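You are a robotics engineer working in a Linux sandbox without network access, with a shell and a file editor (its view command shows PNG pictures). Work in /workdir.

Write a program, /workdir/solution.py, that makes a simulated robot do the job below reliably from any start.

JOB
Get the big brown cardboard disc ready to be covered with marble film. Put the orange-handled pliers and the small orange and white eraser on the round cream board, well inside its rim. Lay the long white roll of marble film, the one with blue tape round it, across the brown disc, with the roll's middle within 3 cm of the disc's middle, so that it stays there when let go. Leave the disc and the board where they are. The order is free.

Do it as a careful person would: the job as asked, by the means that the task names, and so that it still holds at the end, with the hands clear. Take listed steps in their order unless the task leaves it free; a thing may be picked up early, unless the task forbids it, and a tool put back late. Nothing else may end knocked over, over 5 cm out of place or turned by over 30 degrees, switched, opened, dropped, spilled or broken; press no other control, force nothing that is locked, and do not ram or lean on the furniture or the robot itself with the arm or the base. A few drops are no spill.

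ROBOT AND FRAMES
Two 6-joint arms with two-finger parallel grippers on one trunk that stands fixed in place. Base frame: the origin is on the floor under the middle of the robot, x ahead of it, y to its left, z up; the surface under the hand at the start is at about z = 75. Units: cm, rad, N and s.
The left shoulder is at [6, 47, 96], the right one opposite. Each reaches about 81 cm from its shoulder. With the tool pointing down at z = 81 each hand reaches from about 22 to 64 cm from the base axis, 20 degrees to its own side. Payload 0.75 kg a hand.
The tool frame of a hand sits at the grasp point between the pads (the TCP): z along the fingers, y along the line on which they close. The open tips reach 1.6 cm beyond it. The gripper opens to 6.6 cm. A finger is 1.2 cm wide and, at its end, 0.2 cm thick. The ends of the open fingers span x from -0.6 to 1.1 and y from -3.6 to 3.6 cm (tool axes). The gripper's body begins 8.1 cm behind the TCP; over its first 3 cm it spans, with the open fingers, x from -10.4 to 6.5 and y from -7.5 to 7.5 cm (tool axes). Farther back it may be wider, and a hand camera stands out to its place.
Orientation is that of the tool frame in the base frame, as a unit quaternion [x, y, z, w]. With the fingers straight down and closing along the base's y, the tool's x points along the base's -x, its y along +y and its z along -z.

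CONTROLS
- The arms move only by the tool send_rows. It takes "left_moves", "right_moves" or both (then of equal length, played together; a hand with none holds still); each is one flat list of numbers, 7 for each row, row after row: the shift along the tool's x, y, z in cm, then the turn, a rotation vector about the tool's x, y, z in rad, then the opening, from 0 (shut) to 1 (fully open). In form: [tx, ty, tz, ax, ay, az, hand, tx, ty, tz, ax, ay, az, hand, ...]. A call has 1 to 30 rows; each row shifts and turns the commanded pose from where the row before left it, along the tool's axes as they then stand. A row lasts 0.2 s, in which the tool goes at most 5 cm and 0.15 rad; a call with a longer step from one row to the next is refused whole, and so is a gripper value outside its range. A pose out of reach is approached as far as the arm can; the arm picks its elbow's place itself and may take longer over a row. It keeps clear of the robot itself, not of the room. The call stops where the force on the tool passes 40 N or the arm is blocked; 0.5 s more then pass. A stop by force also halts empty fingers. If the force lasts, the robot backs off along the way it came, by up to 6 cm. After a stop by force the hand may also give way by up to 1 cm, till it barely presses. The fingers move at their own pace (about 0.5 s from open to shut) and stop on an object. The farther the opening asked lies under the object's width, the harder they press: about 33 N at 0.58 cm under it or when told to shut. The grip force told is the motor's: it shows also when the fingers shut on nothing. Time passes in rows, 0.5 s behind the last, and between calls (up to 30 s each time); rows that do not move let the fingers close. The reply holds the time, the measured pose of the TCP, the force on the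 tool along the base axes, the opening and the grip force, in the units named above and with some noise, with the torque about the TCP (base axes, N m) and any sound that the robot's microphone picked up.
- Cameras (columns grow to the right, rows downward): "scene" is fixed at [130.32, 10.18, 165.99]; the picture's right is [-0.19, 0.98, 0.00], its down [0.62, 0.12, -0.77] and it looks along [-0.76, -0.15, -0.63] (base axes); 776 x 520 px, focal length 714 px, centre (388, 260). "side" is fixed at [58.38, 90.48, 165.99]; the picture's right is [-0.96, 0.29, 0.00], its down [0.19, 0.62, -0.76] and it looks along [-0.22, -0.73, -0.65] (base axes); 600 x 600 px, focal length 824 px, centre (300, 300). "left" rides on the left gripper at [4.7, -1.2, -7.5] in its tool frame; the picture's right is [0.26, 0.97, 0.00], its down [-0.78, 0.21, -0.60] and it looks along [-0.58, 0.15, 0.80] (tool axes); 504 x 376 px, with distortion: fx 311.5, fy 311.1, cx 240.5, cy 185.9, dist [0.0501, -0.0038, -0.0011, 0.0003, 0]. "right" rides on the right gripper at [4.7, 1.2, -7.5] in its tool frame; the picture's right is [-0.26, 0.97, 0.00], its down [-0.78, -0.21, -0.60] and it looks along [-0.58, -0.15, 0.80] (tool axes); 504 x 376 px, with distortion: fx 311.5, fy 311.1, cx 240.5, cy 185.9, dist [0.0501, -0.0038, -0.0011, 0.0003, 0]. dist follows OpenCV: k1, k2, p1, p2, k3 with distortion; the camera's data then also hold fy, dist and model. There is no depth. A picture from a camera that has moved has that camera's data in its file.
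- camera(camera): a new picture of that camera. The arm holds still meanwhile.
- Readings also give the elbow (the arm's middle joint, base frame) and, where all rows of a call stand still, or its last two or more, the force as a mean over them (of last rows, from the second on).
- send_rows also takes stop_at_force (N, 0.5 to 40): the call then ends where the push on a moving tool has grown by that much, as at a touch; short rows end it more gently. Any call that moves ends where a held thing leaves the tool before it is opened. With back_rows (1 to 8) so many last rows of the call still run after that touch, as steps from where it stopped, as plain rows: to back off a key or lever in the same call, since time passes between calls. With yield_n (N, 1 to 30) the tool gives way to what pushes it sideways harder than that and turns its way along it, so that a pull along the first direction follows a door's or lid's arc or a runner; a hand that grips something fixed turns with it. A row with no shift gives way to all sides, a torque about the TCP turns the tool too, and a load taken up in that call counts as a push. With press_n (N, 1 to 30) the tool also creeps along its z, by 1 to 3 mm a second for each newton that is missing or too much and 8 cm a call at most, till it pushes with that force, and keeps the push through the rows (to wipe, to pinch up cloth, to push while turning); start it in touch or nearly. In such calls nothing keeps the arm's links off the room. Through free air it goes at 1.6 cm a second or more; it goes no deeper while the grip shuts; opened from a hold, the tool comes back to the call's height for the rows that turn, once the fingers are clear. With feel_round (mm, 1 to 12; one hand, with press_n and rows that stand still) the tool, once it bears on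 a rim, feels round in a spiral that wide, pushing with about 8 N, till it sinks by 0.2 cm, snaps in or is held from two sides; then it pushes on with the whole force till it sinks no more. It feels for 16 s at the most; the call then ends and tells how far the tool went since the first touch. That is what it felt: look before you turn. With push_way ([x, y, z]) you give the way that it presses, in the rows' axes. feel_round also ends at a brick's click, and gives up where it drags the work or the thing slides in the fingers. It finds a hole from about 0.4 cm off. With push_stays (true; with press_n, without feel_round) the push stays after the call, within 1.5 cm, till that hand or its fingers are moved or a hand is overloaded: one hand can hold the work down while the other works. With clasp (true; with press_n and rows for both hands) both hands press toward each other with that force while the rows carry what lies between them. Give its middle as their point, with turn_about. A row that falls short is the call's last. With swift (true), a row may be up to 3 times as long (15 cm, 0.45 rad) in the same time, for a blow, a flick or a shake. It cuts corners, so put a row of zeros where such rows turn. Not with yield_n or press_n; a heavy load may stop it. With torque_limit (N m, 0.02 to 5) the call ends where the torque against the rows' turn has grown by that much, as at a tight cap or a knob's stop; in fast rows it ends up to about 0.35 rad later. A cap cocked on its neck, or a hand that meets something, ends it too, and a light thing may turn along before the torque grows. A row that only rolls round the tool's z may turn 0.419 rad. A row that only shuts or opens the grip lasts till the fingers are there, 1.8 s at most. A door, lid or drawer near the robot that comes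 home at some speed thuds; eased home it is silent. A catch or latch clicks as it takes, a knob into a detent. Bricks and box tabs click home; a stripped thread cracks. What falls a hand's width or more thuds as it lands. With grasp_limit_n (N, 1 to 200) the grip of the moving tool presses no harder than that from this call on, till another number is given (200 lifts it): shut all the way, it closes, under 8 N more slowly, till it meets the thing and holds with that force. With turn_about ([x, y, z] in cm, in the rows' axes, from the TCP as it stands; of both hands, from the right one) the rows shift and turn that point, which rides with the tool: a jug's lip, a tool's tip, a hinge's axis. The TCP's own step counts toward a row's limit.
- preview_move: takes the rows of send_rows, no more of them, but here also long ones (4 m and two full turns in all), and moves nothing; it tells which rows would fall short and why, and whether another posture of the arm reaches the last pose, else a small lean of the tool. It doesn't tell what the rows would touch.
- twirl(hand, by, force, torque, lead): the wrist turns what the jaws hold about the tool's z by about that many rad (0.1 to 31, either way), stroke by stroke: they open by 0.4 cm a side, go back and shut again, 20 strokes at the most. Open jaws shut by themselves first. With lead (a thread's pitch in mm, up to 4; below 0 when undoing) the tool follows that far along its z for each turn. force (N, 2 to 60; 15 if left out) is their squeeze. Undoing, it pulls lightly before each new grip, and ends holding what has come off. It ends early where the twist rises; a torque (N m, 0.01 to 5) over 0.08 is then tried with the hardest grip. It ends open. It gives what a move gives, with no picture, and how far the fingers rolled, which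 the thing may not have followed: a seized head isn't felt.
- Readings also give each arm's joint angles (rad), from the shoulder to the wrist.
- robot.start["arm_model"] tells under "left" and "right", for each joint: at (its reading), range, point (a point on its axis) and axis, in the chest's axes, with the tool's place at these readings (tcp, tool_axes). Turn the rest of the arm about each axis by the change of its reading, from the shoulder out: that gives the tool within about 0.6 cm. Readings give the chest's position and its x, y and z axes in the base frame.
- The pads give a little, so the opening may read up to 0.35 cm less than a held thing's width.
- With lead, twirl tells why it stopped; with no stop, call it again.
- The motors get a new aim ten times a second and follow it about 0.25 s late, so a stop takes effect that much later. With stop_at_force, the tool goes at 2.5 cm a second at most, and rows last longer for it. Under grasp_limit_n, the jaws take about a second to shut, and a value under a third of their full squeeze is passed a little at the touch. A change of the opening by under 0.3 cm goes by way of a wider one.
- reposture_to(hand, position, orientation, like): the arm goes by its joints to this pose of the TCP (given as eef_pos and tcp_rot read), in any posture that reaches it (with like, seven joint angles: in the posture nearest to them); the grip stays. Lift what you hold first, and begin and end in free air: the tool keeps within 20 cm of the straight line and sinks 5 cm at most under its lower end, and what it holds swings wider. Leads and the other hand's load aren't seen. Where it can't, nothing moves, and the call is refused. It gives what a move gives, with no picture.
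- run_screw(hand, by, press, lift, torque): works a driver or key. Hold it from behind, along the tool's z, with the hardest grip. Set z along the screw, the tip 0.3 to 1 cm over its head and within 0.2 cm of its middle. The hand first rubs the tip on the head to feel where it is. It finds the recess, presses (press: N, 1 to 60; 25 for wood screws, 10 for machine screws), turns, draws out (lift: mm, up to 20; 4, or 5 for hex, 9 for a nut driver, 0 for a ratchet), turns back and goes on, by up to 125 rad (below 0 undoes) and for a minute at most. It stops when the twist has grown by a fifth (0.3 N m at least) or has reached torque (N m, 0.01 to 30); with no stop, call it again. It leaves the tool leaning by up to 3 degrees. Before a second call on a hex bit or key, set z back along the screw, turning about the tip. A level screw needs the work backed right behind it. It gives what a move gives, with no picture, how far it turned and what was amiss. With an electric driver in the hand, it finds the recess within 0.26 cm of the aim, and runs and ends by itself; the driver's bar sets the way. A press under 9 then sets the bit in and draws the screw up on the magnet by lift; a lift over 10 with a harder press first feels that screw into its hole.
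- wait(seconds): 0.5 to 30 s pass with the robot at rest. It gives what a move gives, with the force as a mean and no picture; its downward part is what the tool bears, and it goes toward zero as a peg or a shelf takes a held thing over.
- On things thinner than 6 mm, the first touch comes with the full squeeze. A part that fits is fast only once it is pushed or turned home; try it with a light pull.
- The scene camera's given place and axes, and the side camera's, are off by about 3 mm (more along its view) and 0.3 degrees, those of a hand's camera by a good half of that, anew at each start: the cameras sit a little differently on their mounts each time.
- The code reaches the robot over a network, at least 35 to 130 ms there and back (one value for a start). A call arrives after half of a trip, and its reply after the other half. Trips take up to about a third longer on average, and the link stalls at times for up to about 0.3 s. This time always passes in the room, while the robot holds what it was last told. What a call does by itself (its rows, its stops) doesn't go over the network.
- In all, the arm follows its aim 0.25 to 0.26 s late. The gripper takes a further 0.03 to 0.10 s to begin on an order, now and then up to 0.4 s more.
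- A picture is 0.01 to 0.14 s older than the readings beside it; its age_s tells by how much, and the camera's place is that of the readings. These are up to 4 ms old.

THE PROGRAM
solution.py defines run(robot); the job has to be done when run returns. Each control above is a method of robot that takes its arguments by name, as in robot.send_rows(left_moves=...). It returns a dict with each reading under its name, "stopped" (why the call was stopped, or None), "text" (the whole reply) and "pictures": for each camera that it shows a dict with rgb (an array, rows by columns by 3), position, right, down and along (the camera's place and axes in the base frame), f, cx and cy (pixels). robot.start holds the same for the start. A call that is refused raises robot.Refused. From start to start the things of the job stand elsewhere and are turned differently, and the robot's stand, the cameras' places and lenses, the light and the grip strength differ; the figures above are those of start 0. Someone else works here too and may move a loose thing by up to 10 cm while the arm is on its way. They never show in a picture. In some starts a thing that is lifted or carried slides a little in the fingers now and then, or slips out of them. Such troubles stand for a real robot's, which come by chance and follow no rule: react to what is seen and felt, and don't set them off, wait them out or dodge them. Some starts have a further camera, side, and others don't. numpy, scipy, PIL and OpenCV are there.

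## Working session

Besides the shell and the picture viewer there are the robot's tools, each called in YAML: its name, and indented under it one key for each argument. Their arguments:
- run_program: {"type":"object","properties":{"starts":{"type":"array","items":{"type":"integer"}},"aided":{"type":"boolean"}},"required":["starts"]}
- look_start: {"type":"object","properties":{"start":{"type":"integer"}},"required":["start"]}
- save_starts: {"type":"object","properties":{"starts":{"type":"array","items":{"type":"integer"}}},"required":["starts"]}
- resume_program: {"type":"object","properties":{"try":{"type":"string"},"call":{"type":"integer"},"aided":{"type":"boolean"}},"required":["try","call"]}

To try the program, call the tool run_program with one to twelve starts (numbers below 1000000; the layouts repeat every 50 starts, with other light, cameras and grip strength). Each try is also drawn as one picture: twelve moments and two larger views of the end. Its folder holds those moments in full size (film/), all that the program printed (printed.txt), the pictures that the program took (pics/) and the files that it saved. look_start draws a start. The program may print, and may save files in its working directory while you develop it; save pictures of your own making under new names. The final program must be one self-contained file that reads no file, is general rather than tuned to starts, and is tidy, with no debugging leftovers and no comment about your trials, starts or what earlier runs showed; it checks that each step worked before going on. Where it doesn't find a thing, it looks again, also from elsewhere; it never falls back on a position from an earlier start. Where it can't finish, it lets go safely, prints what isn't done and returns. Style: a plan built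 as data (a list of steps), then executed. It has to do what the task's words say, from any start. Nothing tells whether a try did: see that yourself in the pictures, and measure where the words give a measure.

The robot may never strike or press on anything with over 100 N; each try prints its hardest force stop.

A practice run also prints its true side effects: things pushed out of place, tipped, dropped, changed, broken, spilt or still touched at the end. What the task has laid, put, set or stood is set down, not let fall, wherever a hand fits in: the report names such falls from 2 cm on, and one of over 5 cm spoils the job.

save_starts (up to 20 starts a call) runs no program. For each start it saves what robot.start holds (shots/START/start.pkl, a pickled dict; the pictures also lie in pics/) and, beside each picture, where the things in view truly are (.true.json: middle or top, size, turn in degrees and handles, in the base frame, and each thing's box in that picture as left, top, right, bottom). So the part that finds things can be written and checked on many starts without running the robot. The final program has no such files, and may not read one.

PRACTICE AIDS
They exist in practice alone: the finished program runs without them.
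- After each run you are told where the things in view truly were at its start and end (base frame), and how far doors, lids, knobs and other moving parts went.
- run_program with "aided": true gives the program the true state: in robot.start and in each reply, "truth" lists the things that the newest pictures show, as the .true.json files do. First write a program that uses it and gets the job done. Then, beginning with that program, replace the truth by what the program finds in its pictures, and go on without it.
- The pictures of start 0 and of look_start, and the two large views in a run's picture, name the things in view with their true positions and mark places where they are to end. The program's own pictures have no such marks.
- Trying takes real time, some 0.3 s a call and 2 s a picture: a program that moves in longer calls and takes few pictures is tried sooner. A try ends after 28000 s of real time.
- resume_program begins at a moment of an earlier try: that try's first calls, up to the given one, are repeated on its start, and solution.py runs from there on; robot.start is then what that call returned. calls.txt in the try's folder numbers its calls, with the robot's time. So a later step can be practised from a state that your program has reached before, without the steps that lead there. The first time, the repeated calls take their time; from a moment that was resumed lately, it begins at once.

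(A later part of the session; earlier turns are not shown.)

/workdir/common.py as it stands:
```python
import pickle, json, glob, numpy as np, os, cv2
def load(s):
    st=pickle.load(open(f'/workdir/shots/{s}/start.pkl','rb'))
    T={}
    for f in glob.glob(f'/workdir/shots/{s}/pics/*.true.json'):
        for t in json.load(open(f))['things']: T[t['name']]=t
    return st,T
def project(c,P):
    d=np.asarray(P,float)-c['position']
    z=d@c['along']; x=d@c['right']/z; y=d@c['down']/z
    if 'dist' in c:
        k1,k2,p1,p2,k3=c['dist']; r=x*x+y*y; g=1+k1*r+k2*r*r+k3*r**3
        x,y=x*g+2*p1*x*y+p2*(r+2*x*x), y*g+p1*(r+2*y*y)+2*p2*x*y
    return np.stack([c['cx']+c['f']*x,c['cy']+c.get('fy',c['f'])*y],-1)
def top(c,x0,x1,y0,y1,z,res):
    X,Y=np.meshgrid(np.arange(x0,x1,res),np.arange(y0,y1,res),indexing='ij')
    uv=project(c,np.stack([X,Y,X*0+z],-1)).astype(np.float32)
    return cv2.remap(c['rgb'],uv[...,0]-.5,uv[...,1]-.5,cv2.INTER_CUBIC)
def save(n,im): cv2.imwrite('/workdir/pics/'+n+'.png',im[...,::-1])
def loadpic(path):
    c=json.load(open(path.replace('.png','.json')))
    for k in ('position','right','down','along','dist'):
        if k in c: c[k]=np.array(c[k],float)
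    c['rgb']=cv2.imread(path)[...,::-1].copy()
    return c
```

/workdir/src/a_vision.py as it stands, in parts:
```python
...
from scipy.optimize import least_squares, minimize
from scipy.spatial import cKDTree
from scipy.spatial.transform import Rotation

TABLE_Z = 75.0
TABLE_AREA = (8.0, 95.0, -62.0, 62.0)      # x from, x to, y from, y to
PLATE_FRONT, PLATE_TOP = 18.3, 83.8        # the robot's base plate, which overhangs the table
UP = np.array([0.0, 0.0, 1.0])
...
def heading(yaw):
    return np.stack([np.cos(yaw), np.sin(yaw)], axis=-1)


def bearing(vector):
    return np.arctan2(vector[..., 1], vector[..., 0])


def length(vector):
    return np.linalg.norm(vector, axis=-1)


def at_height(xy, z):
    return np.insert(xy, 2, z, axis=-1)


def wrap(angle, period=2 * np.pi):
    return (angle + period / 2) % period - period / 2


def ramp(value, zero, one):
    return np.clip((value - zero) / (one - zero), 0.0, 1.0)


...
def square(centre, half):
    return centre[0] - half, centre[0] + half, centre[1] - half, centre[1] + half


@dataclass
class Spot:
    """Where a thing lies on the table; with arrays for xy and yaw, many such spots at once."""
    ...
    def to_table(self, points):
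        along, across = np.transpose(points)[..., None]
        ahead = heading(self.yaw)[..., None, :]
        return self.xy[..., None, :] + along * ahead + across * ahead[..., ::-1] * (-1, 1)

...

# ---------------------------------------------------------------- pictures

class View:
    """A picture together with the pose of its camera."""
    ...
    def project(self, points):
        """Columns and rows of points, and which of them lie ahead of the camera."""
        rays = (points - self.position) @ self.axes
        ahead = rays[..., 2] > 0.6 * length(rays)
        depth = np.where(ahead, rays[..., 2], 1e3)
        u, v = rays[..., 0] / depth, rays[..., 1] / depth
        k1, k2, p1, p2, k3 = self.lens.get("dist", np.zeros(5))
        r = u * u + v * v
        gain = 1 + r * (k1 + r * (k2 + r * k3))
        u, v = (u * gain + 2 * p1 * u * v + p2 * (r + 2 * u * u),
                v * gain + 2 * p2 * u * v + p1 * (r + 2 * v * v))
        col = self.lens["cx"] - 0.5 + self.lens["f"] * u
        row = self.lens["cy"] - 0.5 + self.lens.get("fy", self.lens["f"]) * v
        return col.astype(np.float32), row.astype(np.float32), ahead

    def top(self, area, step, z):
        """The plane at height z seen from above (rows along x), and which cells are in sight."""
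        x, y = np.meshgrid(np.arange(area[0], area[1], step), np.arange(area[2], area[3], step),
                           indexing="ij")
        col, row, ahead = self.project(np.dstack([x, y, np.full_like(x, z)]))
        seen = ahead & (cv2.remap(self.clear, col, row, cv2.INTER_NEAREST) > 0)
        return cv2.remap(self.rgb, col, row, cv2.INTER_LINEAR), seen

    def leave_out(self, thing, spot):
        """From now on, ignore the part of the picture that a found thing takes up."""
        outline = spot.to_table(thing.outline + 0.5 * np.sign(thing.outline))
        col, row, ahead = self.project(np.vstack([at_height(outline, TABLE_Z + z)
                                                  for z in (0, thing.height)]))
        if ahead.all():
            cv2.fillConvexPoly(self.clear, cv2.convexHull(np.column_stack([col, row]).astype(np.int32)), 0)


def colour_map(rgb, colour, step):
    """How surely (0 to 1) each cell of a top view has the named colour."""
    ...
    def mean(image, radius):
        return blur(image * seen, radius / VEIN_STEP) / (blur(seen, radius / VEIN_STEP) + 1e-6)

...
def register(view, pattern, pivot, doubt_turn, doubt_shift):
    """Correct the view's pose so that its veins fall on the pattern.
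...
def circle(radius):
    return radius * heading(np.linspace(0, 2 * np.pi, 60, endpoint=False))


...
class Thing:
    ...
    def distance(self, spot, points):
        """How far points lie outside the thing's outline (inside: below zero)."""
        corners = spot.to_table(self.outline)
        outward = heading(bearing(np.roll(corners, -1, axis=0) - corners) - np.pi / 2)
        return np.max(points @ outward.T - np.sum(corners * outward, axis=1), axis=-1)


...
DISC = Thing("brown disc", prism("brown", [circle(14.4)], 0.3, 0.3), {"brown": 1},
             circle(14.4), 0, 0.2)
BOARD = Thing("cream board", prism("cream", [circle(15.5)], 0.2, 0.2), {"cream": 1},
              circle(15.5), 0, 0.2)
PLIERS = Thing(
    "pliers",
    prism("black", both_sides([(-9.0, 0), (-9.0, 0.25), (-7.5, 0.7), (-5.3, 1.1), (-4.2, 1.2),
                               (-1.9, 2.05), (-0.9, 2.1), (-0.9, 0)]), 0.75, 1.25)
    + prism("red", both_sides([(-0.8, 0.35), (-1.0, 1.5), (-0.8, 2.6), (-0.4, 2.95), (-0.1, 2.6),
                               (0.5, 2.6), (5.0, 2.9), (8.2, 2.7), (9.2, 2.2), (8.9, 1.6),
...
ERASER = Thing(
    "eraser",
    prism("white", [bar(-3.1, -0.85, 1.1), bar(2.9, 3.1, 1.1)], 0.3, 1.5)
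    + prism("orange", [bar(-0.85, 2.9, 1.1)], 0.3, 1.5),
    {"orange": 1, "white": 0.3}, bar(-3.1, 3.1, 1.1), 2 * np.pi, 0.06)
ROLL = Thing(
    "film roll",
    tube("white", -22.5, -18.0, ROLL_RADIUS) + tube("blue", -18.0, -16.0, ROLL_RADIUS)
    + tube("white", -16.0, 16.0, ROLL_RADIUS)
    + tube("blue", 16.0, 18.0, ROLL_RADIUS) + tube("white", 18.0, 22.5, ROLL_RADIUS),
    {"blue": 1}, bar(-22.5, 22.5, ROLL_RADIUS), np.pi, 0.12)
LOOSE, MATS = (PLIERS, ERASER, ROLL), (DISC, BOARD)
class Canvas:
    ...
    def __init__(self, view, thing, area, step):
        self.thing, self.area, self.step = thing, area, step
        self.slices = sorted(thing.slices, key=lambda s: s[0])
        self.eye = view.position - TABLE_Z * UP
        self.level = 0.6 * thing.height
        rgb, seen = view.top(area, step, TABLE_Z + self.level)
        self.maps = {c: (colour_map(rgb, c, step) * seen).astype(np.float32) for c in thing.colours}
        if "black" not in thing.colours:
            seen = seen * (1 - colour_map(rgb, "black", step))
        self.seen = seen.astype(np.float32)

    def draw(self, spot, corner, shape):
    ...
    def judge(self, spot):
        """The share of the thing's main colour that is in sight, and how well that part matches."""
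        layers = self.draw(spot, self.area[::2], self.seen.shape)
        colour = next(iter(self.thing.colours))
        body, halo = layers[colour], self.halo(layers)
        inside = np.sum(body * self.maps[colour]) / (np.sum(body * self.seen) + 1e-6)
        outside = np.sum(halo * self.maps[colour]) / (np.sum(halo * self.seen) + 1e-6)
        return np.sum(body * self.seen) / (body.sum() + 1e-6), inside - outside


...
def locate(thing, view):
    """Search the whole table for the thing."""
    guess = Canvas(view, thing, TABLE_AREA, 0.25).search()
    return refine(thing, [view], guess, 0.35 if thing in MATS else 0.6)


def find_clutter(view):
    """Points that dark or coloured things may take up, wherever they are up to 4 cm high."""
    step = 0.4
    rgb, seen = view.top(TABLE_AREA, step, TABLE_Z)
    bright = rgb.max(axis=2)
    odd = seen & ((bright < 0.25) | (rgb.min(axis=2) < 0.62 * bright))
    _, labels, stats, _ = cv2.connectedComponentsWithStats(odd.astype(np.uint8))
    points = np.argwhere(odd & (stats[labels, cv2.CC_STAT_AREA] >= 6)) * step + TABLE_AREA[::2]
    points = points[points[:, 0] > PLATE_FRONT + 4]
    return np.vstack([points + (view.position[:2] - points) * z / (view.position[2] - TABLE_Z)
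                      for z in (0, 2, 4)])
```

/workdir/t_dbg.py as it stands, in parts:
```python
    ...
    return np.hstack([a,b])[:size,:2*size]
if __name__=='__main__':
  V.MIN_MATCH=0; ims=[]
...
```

View /workdir/pics/clut.png

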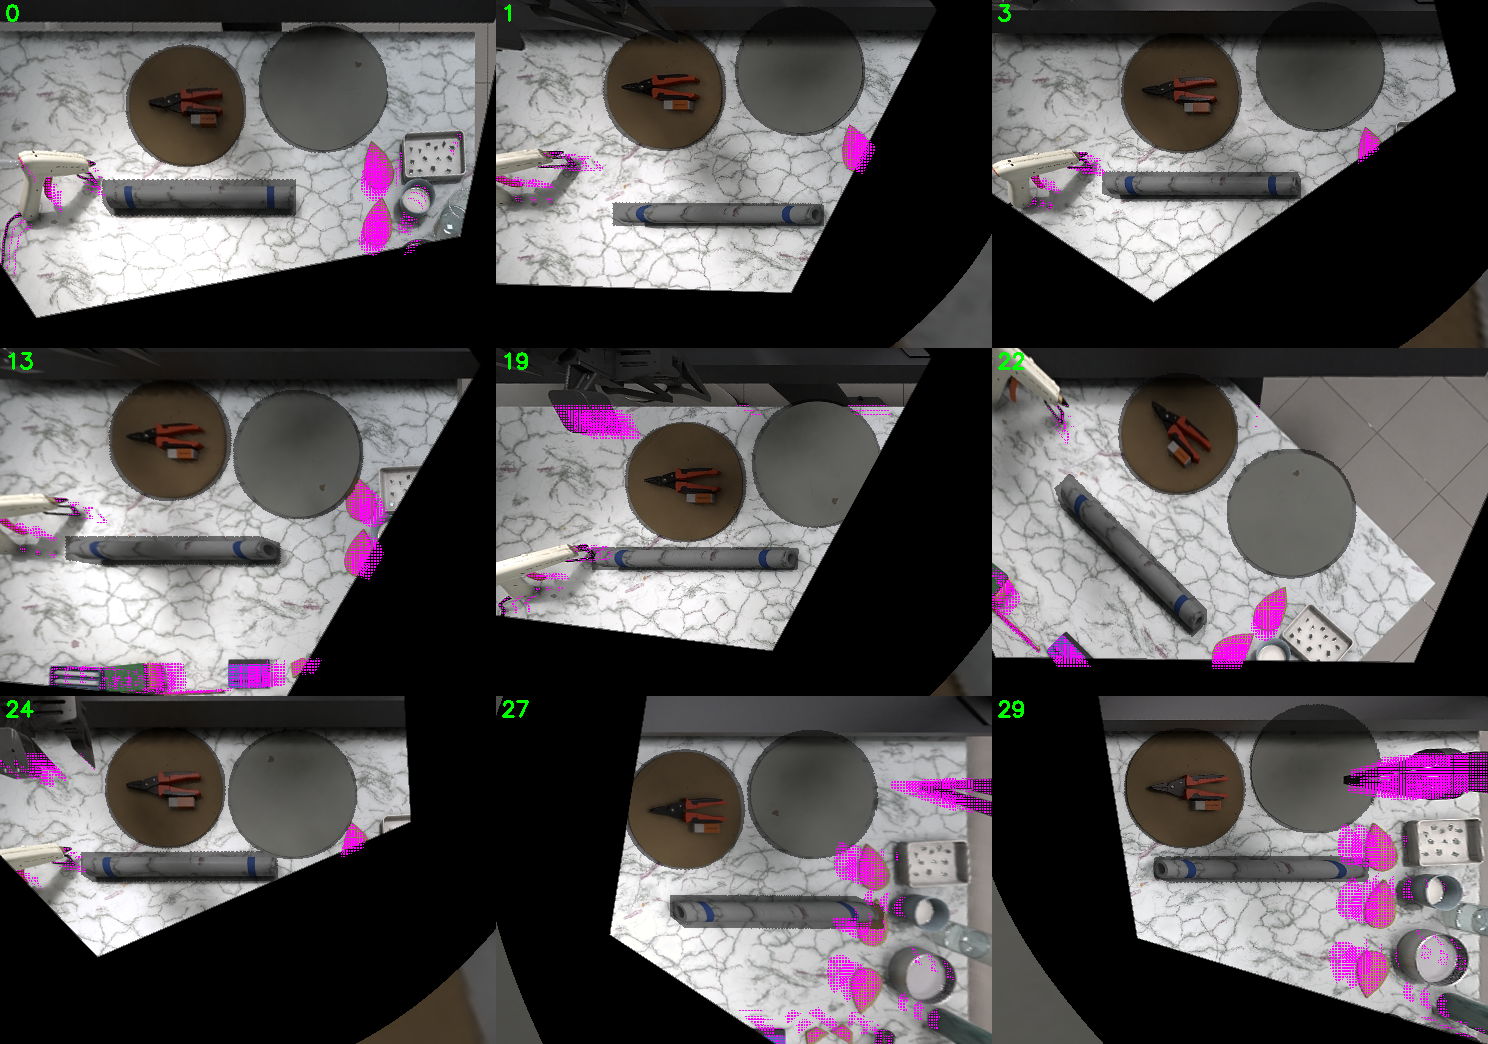

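```bash
cd /workdir && python3 - <<'E'
p='src/a_vision.py'; s=open(p).read()
def rep(a,b):
    global s
    assert s.count(a)==1,(s.count(a),a)
    s=s.replace(a,b)
rep('from scipy.spatial import cKDTree\n','')
a=s.index('def find_clutter'); s=s[:a].rstrip()+'\n'
rep('''        """Columns and rows of points, and which of them lie ahead of the camera."""''','''        """Columns and rows of points; those that the camera faces away from get column -1."""''')
rep('''        return col.astype(np.float32), row.astype(np.float32), ahead
''','''        return np.where(ahead, col, -1).astype(np.float32), row.astype(np.float32)
''')
rep('''        x, y = np.meshgrid(np.arange(area[0], area[1], step), np.arange(area[2], area[3], step),
                           indexing="ij")
        col, row, ahead = self.project(np.dstack([x, y, np.full_like(x, z)]))
        seen = ahead & (cv2.remap(self.clear, col, row, cv2.INTER_NEAREST) > 0)
        return cv2.remap(self.rgb, col, row, cv2.INTER_LINEAR), seen
''','''        col, row = self.project(at_height(grid(area, step), z))
        return (cv2.remap(self.rgb, col, row, cv2.INTER_LINEAR),
                cv2.remap(self.clear, col, row, cv2.INTER_NEAREST) > 0)
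''')
rep('''        col, row, ahead = self.project(np.vstack([at_height(outline, TABLE_Z + z)
                                                  for z in (0, thing.height)]))
        if ahead.all():
            cv2.fillConvexPoly(self.clear, cv2.convexHull(np.column_stack([col, row]).astype(np.int32)), 0)
''','''        corners = np.vstack([at_height(outline, TABLE_Z + z) for z in (0, thing.height)])
        pixels = np.column_stack(self.project(corners)).astype(np.int32)
        cv2.fillConvexPoly(self.clear, cv2.convexHull(pixels), 0)
''')
rep('''@dataclass
class Spot:''','''def grid(area, step):
    return np.dstack(np.meshgrid(np.arange(*area[:2], step), np.arange(*area[2:], step), indexing="ij"))


@dataclass
class Spot:''')
rep('''        if "black" not in thing.colours:
            seen = seen * (1 - colour_map(rgb, "black", step))
        self.seen = seen.astype(np.float32)
''','''        self.unblocked = seen * (1 - colour_map(rgb, "black", step))       # the robot is black
        self.seen = seen if "black" in thing.colours else self.unblocked
''')
rep('''        inside = np.sum(body * self.maps[colour]) / (np.sum(body * self.seen) + 1e-6)
        outside = np.sum(halo * self.maps[colour]) / (np.sum(halo * self.seen) + 1e-6)
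        return np.sum(body * self.seen) / (body.sum() + 1e-6), inside - outside
''','''        inside = np.sum(body * self.maps[colour]) / (np.sum(body * self.unblocked) + 1e-6)
        outside = np.sum(halo * self.maps[colour]) / (np.sum(halo * self.unblocked) + 1e-6)
        return np.sum(body * self.unblocked) / (body.sum() + 1e-6), inside - outside
''')
open(p,'w').write(s)
E
cat > src/b_arm.py <<'E'


# ---------------------------------------------------------------- the arms

class StepFailed(Exception):
    """A step did not work; the executor makes the hands safe, looks again and retries."""


FULL_GAP = 6.6
DOWN = Rotation.from_quat([0, 1, 0, 0])
WRIST_TO_TOOL = Rotation.from_matrix([[0, 0, 1], [0, 1, 0], [-1, 0, 0]])
FRICTION_LAG = np.radians([0.1, 0.95, 0.5, 0.15, 0.25, 0.2])   # how far a moving joint trails its aim
HAND_CORNERS = ([(x, y, -8.1) for x in (-9.0, 6.5) for y in (-5.5, 5.5)]
                + [(0, y, z) for y, z in ((-7.5, -8.1), (7.5, -8.1), (-5, -4), (5, -4))])


def stacked(*columns):
    return np.stack(np.broadcast_arrays(*columns), axis=-1)


def tool_turn(facing, lean=0.0, bank=0.0):
    """Fingers down with the camera facing a heading, leant that way and banked to its left."""
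    return Rotation.from_euler("ZXY", stacked(facing, bank, -lean)) * DOWN


class Arm:
    """One arm.  Poses are true ones in the scene's frame unless they are called readings."""

    def __init__(self, robot, name):
        self.robot, self.name, self.reply = robot, name, robot.start
        model = robot.start["arm_model"][name]
        points = np.array(model["point"])
        upper = points[3] - points[1]
        self.shoulder = points[1] + robot.start["chest position"]
        self.upper, self.fore = length(upper), length(points[5] - points[3])
        self.hand = length(model["tcp"] - points[5])
        self.lowest_rise = np.arcsin(upper[2] / self.upper) + model["at"][1] - model["range"][1][1]
        self.error_turn, self.error_shift = Rotation.identity(), np.zeros(3)
        self.lag, self.opening = FRICTION_LAG, 1.0
        self.fingers = View(robot.start["pictures"][name]).black
        self.restart()

    def restart(self):
        """Take the measured pose as the commanded one."""
        self.aim = self.reading()
        self.posture = self.joints(*self.aim)
        self.way, self.sag = np.zeros(6), np.zeros(6)

    def reading(self):
        return (np.array(self.reply[self.name + "_eef_pos"], float),
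                Rotation.from_quat(self.reply[self.name + "_tcp_rot"]))

    def pose(self):
        position, turn = self.reading()
        return position + self.error_shift, self.error_turn * turn

    def as_read(self, position, turn):
        return position - self.error_shift, self.error_turn.inv() * turn

    def gap(self):
        return self.reply[self.name + "_finger_gap"]

    def wrist(self, position, turn):
        return position - self.hand * turn.apply(UP) - self.shoulder

    def joints(self, position, turn):
        """Swing, rise of the upper arm, bend of the elbow and the three wrist angles."""
        wrist = self.wrist(position, turn)
        span = np.clip(length(wrist), 5.0, self.upper + self.fore - 1e-3)
        rise = (np.arcsin(wrist[..., 2] / length(wrist))
                + np.arccos((self.upper ** 2 + span ** 2 - self.fore ** 2) / (2 * self.upper * span)))
        bend = np.arccos((span ** 2 - self.upper ** 2 - self.fore ** 2) / (2 * self.upper * self.fore))
        forearm = Rotation.from_euler("ZY", stacked(bearing(wrist), bend - rise))
        return np.hstack([stacked(bearing(wrist), rise, bend),
                          (forearm.inv() * turn * WRIST_TO_TOOL.inv()).as_euler("XYX")])

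    def place_of(self, joints):
        swing, rise, bend = joints[:3]
        upper = Rotation.from_euler("ZY", [swing, -rise])
        forearm = Rotation.from_euler("ZY", [swing, bend - rise])
        turn = forearm * Rotation.from_euler("XYX", joints[3:]) * WRIST_TO_TOOL
        return (self.shoulder + upper.apply([self.upper, 0, 0]) + forearm.apply([self.fore, 0, 0])
                + self.hand * turn.apply(UP)), turn

    def strain(self, position, turn):
        """How hard poses are to take: 0 with room to spare, 1 at the last safe distance from a limit."""
        reading = self.as_read(position, turn)
        joints, span = self.joints(*reading), length(self.wrist(*reading))
        corners = np.array([position + turn.apply(corner) for corner in HAND_CORNERS])
        off_plate = np.maximum(corners[..., 0] - PLATE_FRONT, corners[..., 2] - PLATE_TOP).min(axis=0)
        return np.max([(span + 7.0 - self.upper - self.fore) / 5.0,
                       (self.lowest_rise + 0.25 - joints[..., 1]) / 0.2,
                       (np.abs(joints[..., 5]) - 2.3) / 0.5,
                       (2.0 - off_plate) / 1.5], axis=0).clip(0)

    def send(self, rows):
        for first in range(0, len(rows), 30):
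            flat = [float(value) for row in rows[first:first + 30] for value in row]
            try:
                self.reply = self.robot.send_rows(**{self.name + "_moves": flat})
            except self.robot.Refused as refusal:
                self.restart()
                raise StepFailed(f"a move of the {self.name} arm was refused: {refusal}")
            if self.reply["stopped"]:
                self.restart()
                raise StepFailed(f"the {self.name} arm was stopped: {self.reply['stopped']}")

    def follow(self, path, touching=False):
        """Run through joint postures, one a row, with each joint's aim ahead by its friction lag."""
        rows, old_way = [], self.way
        mark = self.posture if touching else self.joints(*self.reading())
        for joints in path:
            moved = np.abs(joints - mark) > 0.0015
            self.way = np.where(moved, np.sign(joints - mark), self.way)
            mark = np.where(moved, joints, mark)
            position, turn = self.place_of(joints + self.sag + self.way * self.lag)
            shift, spin = position - self.aim[0], (self.aim[1].inv() * turn).as_rotvec()
            parts = 1 + int(max(length(shift) / 4.8, length(spin) / 0.145))
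            for part in range(parts):
                axes = self.aim[1] * Rotation.from_rotvec(spin * part / parts)
                rows.append([*axes.inv().apply(shift / parts), *(spin / parts), self.opening])
            self.aim, self.posture = (position, turn), joints
        self.send(rows)
        if not touching:
            miss = wrap(self.posture - self.joints(*self.reading()))
            lead = self.sag + self.way * self.lag + miss
            self.lag = np.clip(self.lag + 0.3 * miss * self.way * (self.way * old_way < 0),
                               0.6 * FRICTION_LAG, 1.5 * FRICTION_LAG)
            self.sag = np.clip(lead - self.way * self.lag, -0.07, 0.07)

    def move(self, position, turn, speed=1.5, touching=False):
        """A straight move, at so many cm a row."""
        start, start_turn = self.place_of(self.posture) if touching else self.reading()
        end, end_turn = self.as_read(position, turn)
        spin = (start_turn.inv() * end_turn).as_rotvec()
        count = 1 + int(max(length(end - start), 25 * length(spin)) / speed)
        share = np.arange(1, count + 1)[:, None] / count
        self.follow(self.joints(start + (end - start) * share,
                                start_turn * Rotation.from_rotvec(spin * share)), touching)

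    def rise(self, height, speed):
        position, turn = self.pose()
        self.move(position + height * UP, turn, speed)

    def settle(self, position, turn, speed=1.5, tolerance=0.25):
        """Move, and correct what is left till the hand is there."""
        for _ in range(3):
            self.move(position, turn, speed)
            here, here_turn = self.pose()
            if length(here - position) < tolerance and (here_turn.inv() * turn).magnitude() < 0.02:
                break

    def swing_to(self, position, turn):
        """A move by the joints, for free air."""
        start, end = self.joints(*self.reading()), self.joints(*self.as_read(position, turn))
        count = 1 + int(np.max(np.abs(end - start) / [0.07, 0.1, 0.1, 0.1, 0.1, 0.11]))
        self.follow(np.linspace(start, end, count + 1)[1:])

    def touch_down(self, position, turn):
        """Sink in small steps till the hand bears on something; tells how far above the aim that was.

        Friction alone can raise the force or hold the hand back, but not both at once.
        """
        self.move(position + 1.3 * UP, turn, 0.5)
        least = np.full(2, np.inf)
        for height in np.arange(1.1, -1.4, -0.2):
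            self.move(position + height * UP, turn, touching=True)
            above = self.pose()[0][2] - position[2]
            felt = np.array([above - height, self.reply[self.name + "_ft_force"][2]])
            least = np.minimum(least, felt)
            behind, push = felt - least
            if (behind > 0.25 and push > 7.0) or push > 14.0:
                break
        return above

    def set_gap(self, gap, rows=1):
        """Open or shut the fingers, evenly over so many rows."""
        start, self.opening = self.gap() / FULL_GAP, float(np.clip(gap / FULL_GAP, 0, 1))
        self.send([[0] * 6 + [v] for v in np.linspace(start, self.opening, rows + 1)[1:].clip(0, 1)])

    def look(self, pattern, rough=True):
        """A picture from the hand's camera; where it shows marble, it renews the hand's true pose."""
        view = View(self.robot.camera(camera=self.name)["pictures"][self.name], self.fingers)
        tcp = self.reading()[0]
        view.axes = self.error_turn.as_matrix() @ view.axes
        view.position = tcp + self.error_turn.apply(view.position - tcp) + self.error_shift
        fix = register(view, pattern, tcp + self.error_shift, *((0.05, 0.8) if rough else (0.006, 0.12)))
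        if fix:
            self.error_turn, self.error_shift = fix[0] * self.error_turn, self.error_shift + fix[1]
        return view

    def park(self):
        """Rise, then tuck the hand away over the robot's own base, out of the cameras' sight."""
        position, turn = self.pose()
        if position[2] < TABLE_Z + 11:
            self.rise(3.0, 0.6)
            self.move(position + 5.0 * UP - 7.0 * turn.apply(UP), turn)
        inward = -np.sign(self.shoulder[1]) * np.radians(85)
        place = at_height(self.shoulder[:2] + 25 * heading(inward), TABLE_Z + 29)
        if length(position - place) > 4:
            self.swing_to(place, tool_turn(inward))
E
cat > src/c_plan.py <<'E'


# ---------------------------------------------------------------- the plan

@dataclass(frozen=True)
class Step:
    """Lay a thing on one of the two round mats."""
    thing: Thing
    onto: Thing
    aim_within: float       # how far from the mat's middle the thing's middle may be aimed ...
    done_within: float      # ... and how far from it it may end
    balance: float          # where along the thing it hangs level in the fingers
    widths: tuple           # least, usual and greatest finger gap of a good hold
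    tip_clearance: float    # height of the fingertips over the thing's underside
    leans: tuple            # degrees; a leaning hand reaches farther
    banks: tuple = (0,)
    drags: tuple = ()       # further holds, only good for drawing the thing along the table
    must_leave: tuple = ()  # things that have to be off the mat first

    def __str__(self):
        return f"{self.thing.name} onto the {self.onto.name}"


PLAN = [
    Step(PLIERS, onto=BOARD, aim_within=4.2, done_within=6.0, balance=-2.15,
         widths=(3.0, 4.2, 6.1), tip_clearance=0.25, leans=(0, 10, 18, 25)),
    Step(ERASER, onto=BOARD, aim_within=5.6, done_within=6.8, balance=0.0,
         widths=(0.8, 2.2, 2.7), tip_clearance=0.3, leans=(0, 10, 18, 25)),
    Step(ROLL, onto=DISC, aim_within=0.0, done_within=1.8, balance=0.0,
         widths=(3.3, 4.2, 4.6), tip_clearance=0.5, leans=(0, 10, 20, 29), banks=(0, -9, 9),
         drags=(-18, -13, -8, 8, 13, 18), must_leave=(PLIERS, ERASER)),
]


# ---------------------------------------------------------------- how to do a step

CARRY_HEIGHT = 1.7          # low, so that a thing that slips out hardly falls
RELAY_COST = 4.0            # of setting a thing down on the way, to take it again from nearer by
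HAZARD_STEP = 0.4


def crowding(room, wanted):
    return 20 * ramp(room, wanted, 0) ** 2


def strain_cost(strain):
    return 1.5 * strain ** 2 + 40 * np.maximum(strain - 1, 0)


def hazard_map(view, places):
    """The cost of bringing a thing to each table cell: clutter, the base plate, parts out of sight."""
    def nearness(mask, wanted):
        return crowding(HAZARD_STEP * cv2.distanceTransform(np.uint8(~mask), cv2.DIST_L2, 5), wanted)

    cells = grid(TABLE_AREA, HAZARD_STEP)
    rgb, seen = view.top(TABLE_AREA, HAZARD_STEP, TABLE_Z)
    bright = rgb.max(axis=2)
    odd = seen & (cells[..., 0] > PLATE_FRONT + 4) & ((bright < 0.25) | (rgb.min(axis=2) < 0.62 * bright))
    _, labels, stats, _ = cv2.connectedComponentsWithStats(np.uint8(odd))
    points = cells[odd & (stats[labels, cv2.CC_STAT_AREA] >= 6)]
    clutter = np.zeros_like(odd)
    for height in np.arange(0, 4.1, 0.5):       # one picture does not tell how high they are
        shifted = points + (view.position[:2] - points) * height / (view.position[2] - TABLE_Z)
        clutter[cell_index(shifted, clutter.shape)] = True
    for thing, spot in places.items():
        clutter &= thing.distance(spot, cells) > 0
    return np.max([nearness(clutter, 4.5), 0.15 * nearness(bright == 0, 4.0),
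                   crowding(cells[..., 0] - PLATE_FRONT, 2.5)], axis=0)


def cell_index(points, shape):
    index = np.round((points - TABLE_AREA[::2]) / HAZARD_STEP).astype(int).clip(0, np.subtract(shape, 1))
    return index[..., 0], index[..., 1]


def all_spots(points, yaws):
    return Spot(np.repeat(points, len(yaws), axis=0), np.tile(yaws, len(points)))


def leg(start, end, count):
    """Spots on the way from one spot to another, closer together at both ends."""
    share = 0.5 - 0.5 * np.cos(np.linspace(0, np.pi, count + 1))
    return Spot(start.xy + np.outer(share, end.xy - start.xy), start.yaw + share * wrap(end.yaw - start.yaw))


@dataclass
class Grip:
    """A way for a hand to hold a step's thing."""
    arm: Arm
    step: Step
    along: float
    flip: float
    lean: float
    bank: float

    @property
    def drags(self):
        return self.along != self.step.balance

    @property
    def cost(self):
        return (3.0 * self.lean ** 2 + 5.0 * abs(self.bank) + 0.05 * abs(self.along - self.step.balance)
                + 0.2 * (self.flip > 0 and self.step.thing is PLIERS))

    def pose(self, spot, floor, banked=False):
        """The tool's pose with the fingers astride the thing and their lowest corner on the floor."""
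        bank = self.bank * banked
        turn = tool_turn(spot.yaw + self.flip, self.lean, bank)
        depth = (1.6 * np.cos(self.lean) + 0.6 * np.sin(self.lean)) * np.cos(bank) + 3.6 * abs(np.sin(bank))
        middle = at_height(spot.to_table([(self.along, 0)])[..., 0, :], floor + self.step.thing.height / 2)
        middle, down = middle - turn.apply([0.25, 0, 0]), turn.apply(UP)
        return middle + down * ((floor + depth - middle[..., 2]) / down[..., 2])[..., None], turn


def finger_points(step, along):
    """Where the open fingers stand beside a thing."""
    side = min(step.widths[1] + 2.4, FULL_GAP) / 2 + 0.3
    return np.array(list(product(along + np.array([-1.2, 0, 1.2]), (-side, side))))


@dataclass
class Transfer:
    """One pick and place: the grip, the spots it passes (first, via, last) and the height of the carry."""
    grip: Grip
    route: list
    lift: float


class Planner:
    """Finds the cheapest transfer for a step, given where everything was last seen."""

    def __init__(self, arms, places, hazard):
        self.arms, self.places, self.hazard = arms, places, hazard

    def floor(self, points):
        return TABLE_Z + np.max([mat.height * (length(points - self.places[mat].xy) < mat.radius)
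                                 for mat in MATS if mat in self.places], axis=0)

    def pose(self, grip, spot, banked=False):
        return grip.pose(spot, self.floor(spot.to_table([(grip.along, 0)])[..., 0, :]), banked)

    def room(self, points, things):
        """The least distance from each set of points to any of the things."""
        return np.min([np.full(points.shape[:-2], 99.0)]
                      + [t.distance(self.places[t], points).min(axis=-1) for t in things if t in self.places],
                      axis=0)

    def hazard_at(self, points):
        return self.hazard[cell_index(points, self.hazard.shape)].max(axis=-1)

    def grips(self, step):
        return [Grip(arm, step, along, flip, np.radians(lean), np.radians(bank)) for arm, along, flip, lean, bank
                in product(self.arms, (step.balance, *step.drags), (0, np.pi), step.leans, step.banks)]

    def reach_cost(self, grip, spots):
        return strain_cost(grip.arm.strain(*self.pose(grip, spots)))

    @staticmethod
    def covered(step, spots):
        return spots.to_table(np.vstack([step.thing.footprint, finger_points(step, step.balance)]))

    def spot_cost(self, step, spots):
        points = self.covered(step, spots)
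        return self.hazard_at(points) + crowding(self.room(points, set(LOOSE) - {step.thing}), 1.6)

    def goals(self, step):
        """Spots where the step would be done, and what each costs."""
        middle = self.places[step.onto].xy
        offsets = np.vstack([[0, 0], *(r * circle(1.0)[::3] for r in np.arange(step.aim_within, 1, -0.7))])
        spots = all_spots(middle + offsets, np.radians(np.arange(0, 360, 15 if step.aim_within else 4)))
        cost = self.spot_cost(step, spots)
        if step.aim_within:
            farthest = length(spots.to_table(step.thing.outline) - middle).max(axis=-1)
            cost += (length(spots.xy - middle) / step.aim_within) ** 2 + crowding(step.onto.radius - farthest, 4.5)
        return spots, cost

    def relays(self, step):
        """Spots between the thing and its mat where it could be set down for another grip."""
        start, middle = self.places[step.thing], self.places[step.onto].xy
        points = np.unique(np.round((np.linspace(start.xy, middle, 12)[:, None]
                                     + grid(square((0, 0), 8), 2).reshape(-1, 2)) / 2).reshape(-1, 2), axis=0) * 2
        turns = np.arange(-30, 31, 10) if step.drags else np.arange(-60, 61, 20)
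        spots = all_spots(points, start.yaw + np.radians(turns))
        footprint = spots.to_table(step.thing.footprint)
        uneven = crowding(self.room(footprint, MATS), 2.0) if step.drags else 4 * np.ptp(self.floor(footprint), axis=1)
        return spots, self.spot_cost(step, spots) + uneven

    def best_route(self, grip, end):
        """The cheapest way to a spot, straight or round a corner, as (cost, transfer)."""
        thing, start = grip.step.thing, self.places[grip.step.thing]
        others, options = [t for t in LOOSE if t is not thing and t in self.places], []
        halfway, way = leg(start, end, 2)[1], end.xy - start.xy
        for aside, yaw in product((0, -4, 4, -9, 9), (halfway.yaw, start.yaw, end.yaw)):
            via = Spot(halfway.xy + aside * heading(bearing(way) + np.pi / 2), yaw)
            legs = leg(start, via, 10), leg(via, end, 10)
            spots = Spot(np.vstack([part.xy for part in legs]), np.hstack([part.yaw for part in legs]))
            points = spots.to_table(thing.footprint)
            lift = CARRY_HEIGHT + max([0] + [t.height - 0.3 for t in others if self.room(points, [t]).min() < 1.5])
            danger = self.hazard_at(points) + grip.drags * crowding(self.room(points, (*MATS, *others)), 1.5)
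            position, turn = self.pose(grip, spots)
            strain = grip.arm.strain(position + lift * UP, turn)
            cost = (danger.mean() + 0.3 * danger.max() + 0.5 * (lift - CARRY_HEIGHT) ** 2 + 0.04 * abs(aside)
                    + 0.1 * (yaw != halfway.yaw) + 40 * max(strain.max() - max(1, strain[0]), 0))
            options.append((cost, Transfer(grip, [start, via, end], lift)))
        return min(options, key=lambda option: option[0])

    def room_left(self, step, spot, later):
        """What the later steps would cost, with this step's thing at a spot."""
        return sum(np.min(cost + crowding(step.thing.distance(spot, points).min(axis=-1), 1.6))
                   for points, cost in later)

    def wishes(self, step, earlier):
        """The ground that a later step's goals cover, and their costs once the earlier things have gone."""
        cleared = Planner(self.arms, {t: s for t, s in self.places.items() if t not in earlier}, self.hazard)
        spots, cost = cleared.goals(step)
        cost += np.min([self.reach_cost(grip, spots) + grip.cost + min(self.take_cost(grip), RELAY_COST)
                        for grip in self.grips(step) if not grip.drags and not grip.bank], axis=0)
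        return self.covered(step, spots), cost - cost.min()

    def take_cost(self, grip):
        """The cost of taking the thing with this grip where it lies now."""
        spot = self.places[grip.step.thing]
        position, turn = self.pose(grip, spot, banked=True)
        strain = grip.arm.strain(position, turn)
        fingers = spot.to_table(finger_points(grip.step, grip.along))
        blocked = crowding(self.room(fingers, set(LOOSE) - {grip.step.thing}), 0.3)
        return strain_cost(strain) + blocked if strain < 1.15 else np.inf

    def plan(self, step, later_steps):
        """A transfer to the step's goal or, where no single grip gets there, to a spot on the way."""
        start, grips = self.places[step.thing], self.grips(step)
        (goals, goal_cost), (relays, relay_cost) = self.goals(step), self.relays(step)
        onward = np.min([self.reach_cost(grip, relays) + np.min(self.reach_cost(grip, goals) + goal_cost) + grip.cost
                         for grip in grips if not grip.drags and not grip.bank], axis=0)
        options = []
        for grip in grips:
            take = self.take_cost(grip) + grip.cost
            if take == np.inf:
                continue
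            for spots, cost in ((relays, relay_cost + onward + RELAY_COST), (goals, goal_cost))[:2 - grip.drags]:
                strain = grip.arm.strain(*self.pose(grip, spots))
                total = take + cost + strain_cost(strain) + 0.05 * step.thing.radius * np.abs(wrap(spots.yaw - start.yaw))
                options += [(total[k], grip, spots[k]) for k in np.argsort(total)[:40] if strain[k] < 1.15]
        later = [self.wishes(other, [s.thing for s in PLAN[:PLAN.index(other)]]) for other in later_steps]
        best_cost, best = np.inf, None
        for cost, grip, end in sorted(options, key=lambda option: option[0])[:150]:
            cost += self.room_left(step, end, later) if cost < best_cost else 0
            if cost < best_cost:
                extra, transfer = self.best_route(grip, end)
                if cost + extra < best_cost:
                    best_cost, best = cost + extra, transfer
        if best is None:
            raise StepFailed(f"no hand reaches the {step.thing.name}")
        self.last_cost = best_cost
        return best
E
cat > t_plan.py <<'E'
import sys,time
exec(''.join(open('src/'+f).read() for f in ('a_vision.py','b_arm.py','c_plan.py')))
from common import load,save
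from multiprocessing import Pool
class Rb: pass
def one(s):
    st,T=load(s); rb=Rb(); rb.start=st
    arms=[Arm(rb,'left'),Arm(rb,'right')]
    rng=np.random.default_rng(s)
    for a in arms: a.error_turn=Rotation.from_rotvec(rng.normal(0,0.04,3))
    v=View(st['pictures']['scene']); P={}
    for group in (LOOSE,MATS):
        for t in group: P[t]=locate(t,v)
        for t in group: v.leave_out(t,P[t])
    hz=hazard_map(v,P); out='%2d '%s; t0=time.time()
    im=np.clip(v.top(TABLE_AREA,0.25,75)[0]*200,0,255).astype(np.uint8)
    def draw(t,sp,c): cv2.polylines(im,[np.int32((sp.to_table(t.outline)-TABLE_AREA[::2])[:,::-1]*4)],True,c,1)
    for i,step in enumerate(PLAN):
        for k in range(4):
            pl=Planner(arms,P,hz)
            try: tr=pl.plan(step,PLAN[i+1:])
            except StepFailed as e: out+=' FAIL'; break
            g=tr.grip; P[step.thing]=tr.route[-1]
            d=length(P[step.thing].xy-P[step.onto].xy)
            out+='| %s%s%s l%2.0f%s%s c%.1f h%.1f '%(step.thing.name[0],g.arm.name[0].upper(),'f' if g.flip else '',np.degrees(g.lean),' b' if g.bank else '',' a%d'%g.along if g.drags else '',pl.last_cost,tr.lift)
            draw(step.thing,tr.route[1],(255,255,0))
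            if d<=step.aim_within+.01: out+='d%.1f '%d; draw(step.thing,tr.route[2],(0,160,0)); break
            draw(step.thing,tr.route[2],(255,0,255))
    cv2.putText(im,str(s),(5,20),0,0.7,(0,255,0),2)
    return out+'%.0fs'%(time.time()-t0),im[:290,40:440]
if __name__=='__main__':
    S=list(range(int(sys.argv[1]),int(sys.argv[2])))
    with Pool(4) as p: R=p.map(one,S)
    for o,_ in R: print(o)
    ims=[i for _,i in R]
    for k in range(0,len(ims)-19,20): save('plan%d'%(k//20),np.vstack([np.hstack(ims[k+i:k+i+4]) for i in range(0,20,4)]))
E
nproc; OMP_NUM_THREADS=1 OPENBLAS_NUM_THREADS=1 python3 t_plan.py 0 40
```

```text
2
 0 | pR l25 c3.6 h2.9 d2.8 | eR l 0 c4.9 h1.7 | eL l 0 c0.9 h1.7 d4.9 | fR l29 b c4.5 h1.7 d0.0 10s
 1 | pR l10 c3.4 h2.9 d1.4 | eR l25 c2.1 h1.7 d5.6 | fR l10 b a-18 c7.0 h1.7 | fRf l 0 c7.8 h3.0 d0.0 19s
 2 | pR l25 c14.1 h2.9 d2.1 | eR l25 c6.3 h3.0 d5.6 | fR l20 b c4.8 h1.7 d0.0 13s
 3 | pR l25 c5.9 h2.9 | pLf l10 c3.4 h1.7 d3.5 | eLf l25 c4.6 h3.0 d4.9 | fR l20 b c2.7 h1.7 d0.0 16s
 4 | pR l18 c3.7 h2.9 d2.8 | eR l25 c2.2 h1.7 d5.6 | fR l10 b a-18 c9.4 h1.7 | fR l20 c4.7 h1.7 d0.0 12s
 5 | pR l25 c2.6 h2.9 d2.8 | eR l25 c3.2 h1.7 d5.6 | fR l20 b c2.4 h1.7 d0.0 8s
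 6 | pR l25 c3.2 h2.9 d2.8 | eLf l25 c1.6 h1.7 d4.9 | fLf l29 b c4.0 h1.7 d0.0 5s
 7 | pR l25 c3.5 h2.9 d2.8 | eLf l25 c1.7 h1.7 d4.9 | fLf l10 a18 c6.7 h1.7 | fR l20 c0.9 h1.7 d0.0 8s
 8 | pLf l25 c4.7 h2.9 d2.1 | eLf l18 c4.0 h1.7 d5.6 | fLf l20 b a18 c9.4 h1.7 | fLf l29 c1.3 h1.7 d0.0 15s
 9 | pR l25 c4.1 h2.9 d3.5 | eLf l25 c2.6 h3.0 d4.2 | fR l29 c4.8 h1.7 d0.0 12s
10 | pR l25 c3.7 h2.9 d3.5 | eR l18 c1.7 h1.7 d5.6 | fR l20 b a-18 c6.4 h1.7 | fR l10 c0.3 h1.7 d0.0 9s
11 | pLf l25 c4.7 h2.9 d1.4 | eLf l25 c2.4 h1.7 d5.6 | fLf l20 a18 c7.4 h1.7 | fLf l29 c1.2 h1.7 d0.0 8s
12 | pR l18 c5.8 h2.9 | pLf l10 c4.4 h1.7 d4.2 | eLf l25 c4.7 h3.0 d5.6 | fR l10 c6.5 h1.7 d0.0 16s
13 | pR l18 c2.5 h2.9 d2.8 | eR l25 c2.6 h1.7 d5.6 | fR l20 b c4.2 h3.0 d0.0 9s
14 | pR l25 c3.0 h2.9 d2.8 | eR l 0 c4.9 h1.7 | eLf l10 c0.9 h1.7 d4.9 | fLf l29 b c11.5 h3.0 d0.0 13s
15 | pLf l25 c5.9 h2.9 d2.1 | eLf l18 c4.9 h3.0 d5.6 | fR l29 c7.8 h1.7 d0.0 15s
16 | pR l25 c2.7 h2.9 d2.8 | eR l25 c3.2 h1.7 d5.6 | fR l10 b a-18 c8.7 h1.7 | fR l20 c1.3 h1.7 d0.0 13s
17 | pR l10 c2.3 h2.9 d2.1 | eR l25 c2.0 h1.7 d5.6 | fR l20 a-18 c6.6 h1.7 | fR l10 c0.6 h1.7 d0.0 12s
18 | pR l25 c3.7 h2.9 d2.8 | eR l 0 c5.0 h1.7 | eLf l10 c1.0 h1.7 d4.9 | fR l20 b a-18 c9.4 h1.7 | fR l29 c1.1 h1.7 d0.0 12s
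19 | pR l25 c4.6 h2.9 d2.8 | eR l 0 c5.1 h1.7 | eLf l 0 c1.0 h1.7 d5.6 | fR l29 b c10.0 h1.7 d0.0 13s
20 | pR l25 c4.0 h2.9 d2.8 | eR l 0 c5.0 h1.7 | eLf l10 c1.0 h1.7 d4.9 | fR l29 b c9.5 h1.7 d0.0 11s
21 | pR l10 c5.9 h2.9 | pL l 0 c1.6 h1.7 d1.4 | eLf l25 c3.2 h1.7 d5.6 | fR l10 b a-18 c8.5 h1.7 | fR l29 b c1.9 h1.7 d0.0 16s
22 | pR l 0 c6.7 h2.9 | pL l10 c1.5 h1.7 d1.4 | eR l10 c5.5 h1.7 | eL l 0 c1.9 h1.7 d5.6 | fR l20 c1.0 h1.7 d0.0 11s
23 | pR l25 c2.6 h2.9 d2.8 | eR l25 c3.0 h1.7 d5.6 | fLf l29 b a18 c13.8 h1.7 | fR l29 c1.5 h1.7 d0.0 9s
24 | pR l18 c2.3 h2.9 d2.8 | eR l25 c2.1 h1.7 d5.6 | fR l10 c3.4 h1.7 d0.0 12s
25 | pR l18 c2.4 h2.9 d2.8 | eR l25 c2.5 h1.7 d5.6 | fR l29 b c3.1 h1.7 d0.0 8s
26 | pR l18 c2.5 h2.9 d2.8 | eR l25 c2.0 h1.7 d5.6 | fR l20 a-18 c7.9 h1.7 | fR l20 c1.3 h1.7 d0.0 13s
27 | pR l25 c2.8 h2.9 d2.8 | eR l25 c3.5 h1.7 d5.6 | fLf l29 a18 c19.4 h1.7 | fR l29 b c7.6 h1.7 d0.0 17s
28 | pR l10 c3.0 h2.9 d1.4 | eR l25 c2.0 h1.7 d5.6 | fR l10 a-18 c5.5 h1.7 | fR l10 c0.6 h1.7 d0.0 9s
29 | pR l18 c5.2 h2.9 d2.8 | eLf l25 c3.2 h1.7 d5.6 | fR l29 b c12.6 h1.7 d0.0 11s
30 | pR l18 c2.4 h2.9 d2.8 | eR l25 c2.6 h1.7 d5.6 | fR l29 b c2.7 h1.7 d0.0 9s
31 | pR l 0 c5.8 h2.9 | pLf l25 c2.4 h1.7 d1.4 | eLf l25 c2.3 h1.7 d5.6 | fR l29 b c1.9 h1.7 d0.0 13s
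32 | pLf l25 c4.2 h2.9 d1.4 | eLf l18 c2.5 h1.7 d5.6 | fLf l29 c2.4 h1.7 d0.0 8s
33 | pR l10 c4.4 h2.9 d2.1 | eR l25 c2.3 h1.7 d5.6 | fR l10 c3.4 h1.7 d0.0 8s
34 | pLf l25 c3.3 h2.9 d1.4 | eLf l18 c1.7 h1.7 d5.6 | fLf l29 b c3.1 h1.7 d0.0 7s
35 | pLf l25 c4.0 h2.9 d1.4 | eLf l25 c1.9 h1.7 d5.6 | fLf l29 b c3.0 h3.0 d0.0 7s
36 | pR l18 c2.3 h2.9 d2.1 | eR l25 c2.4 h1.7 d5.6 | fR l29 b c3.5 h1.7 d0.0 5s
37 | pLf l25 c3.7 h2.9 d2.1 | eLf l18 c4.3 h3.0 d5.6 | fLf l29 b c8.6 h1.7 d0.0 7s
38 | pR l25 c2.8 h2.9 d2.1 | eR l25 c3.7 h1.7 d5.6 | fR l29 b c2.9 h1.7 d0.0 3s
39 | pR l18 c2.3 h2.9 d2.8 | eR l25 c2.2 h1.7 d5.6 | fR l29 b c3.7 h1.7 d0.0 5s
```

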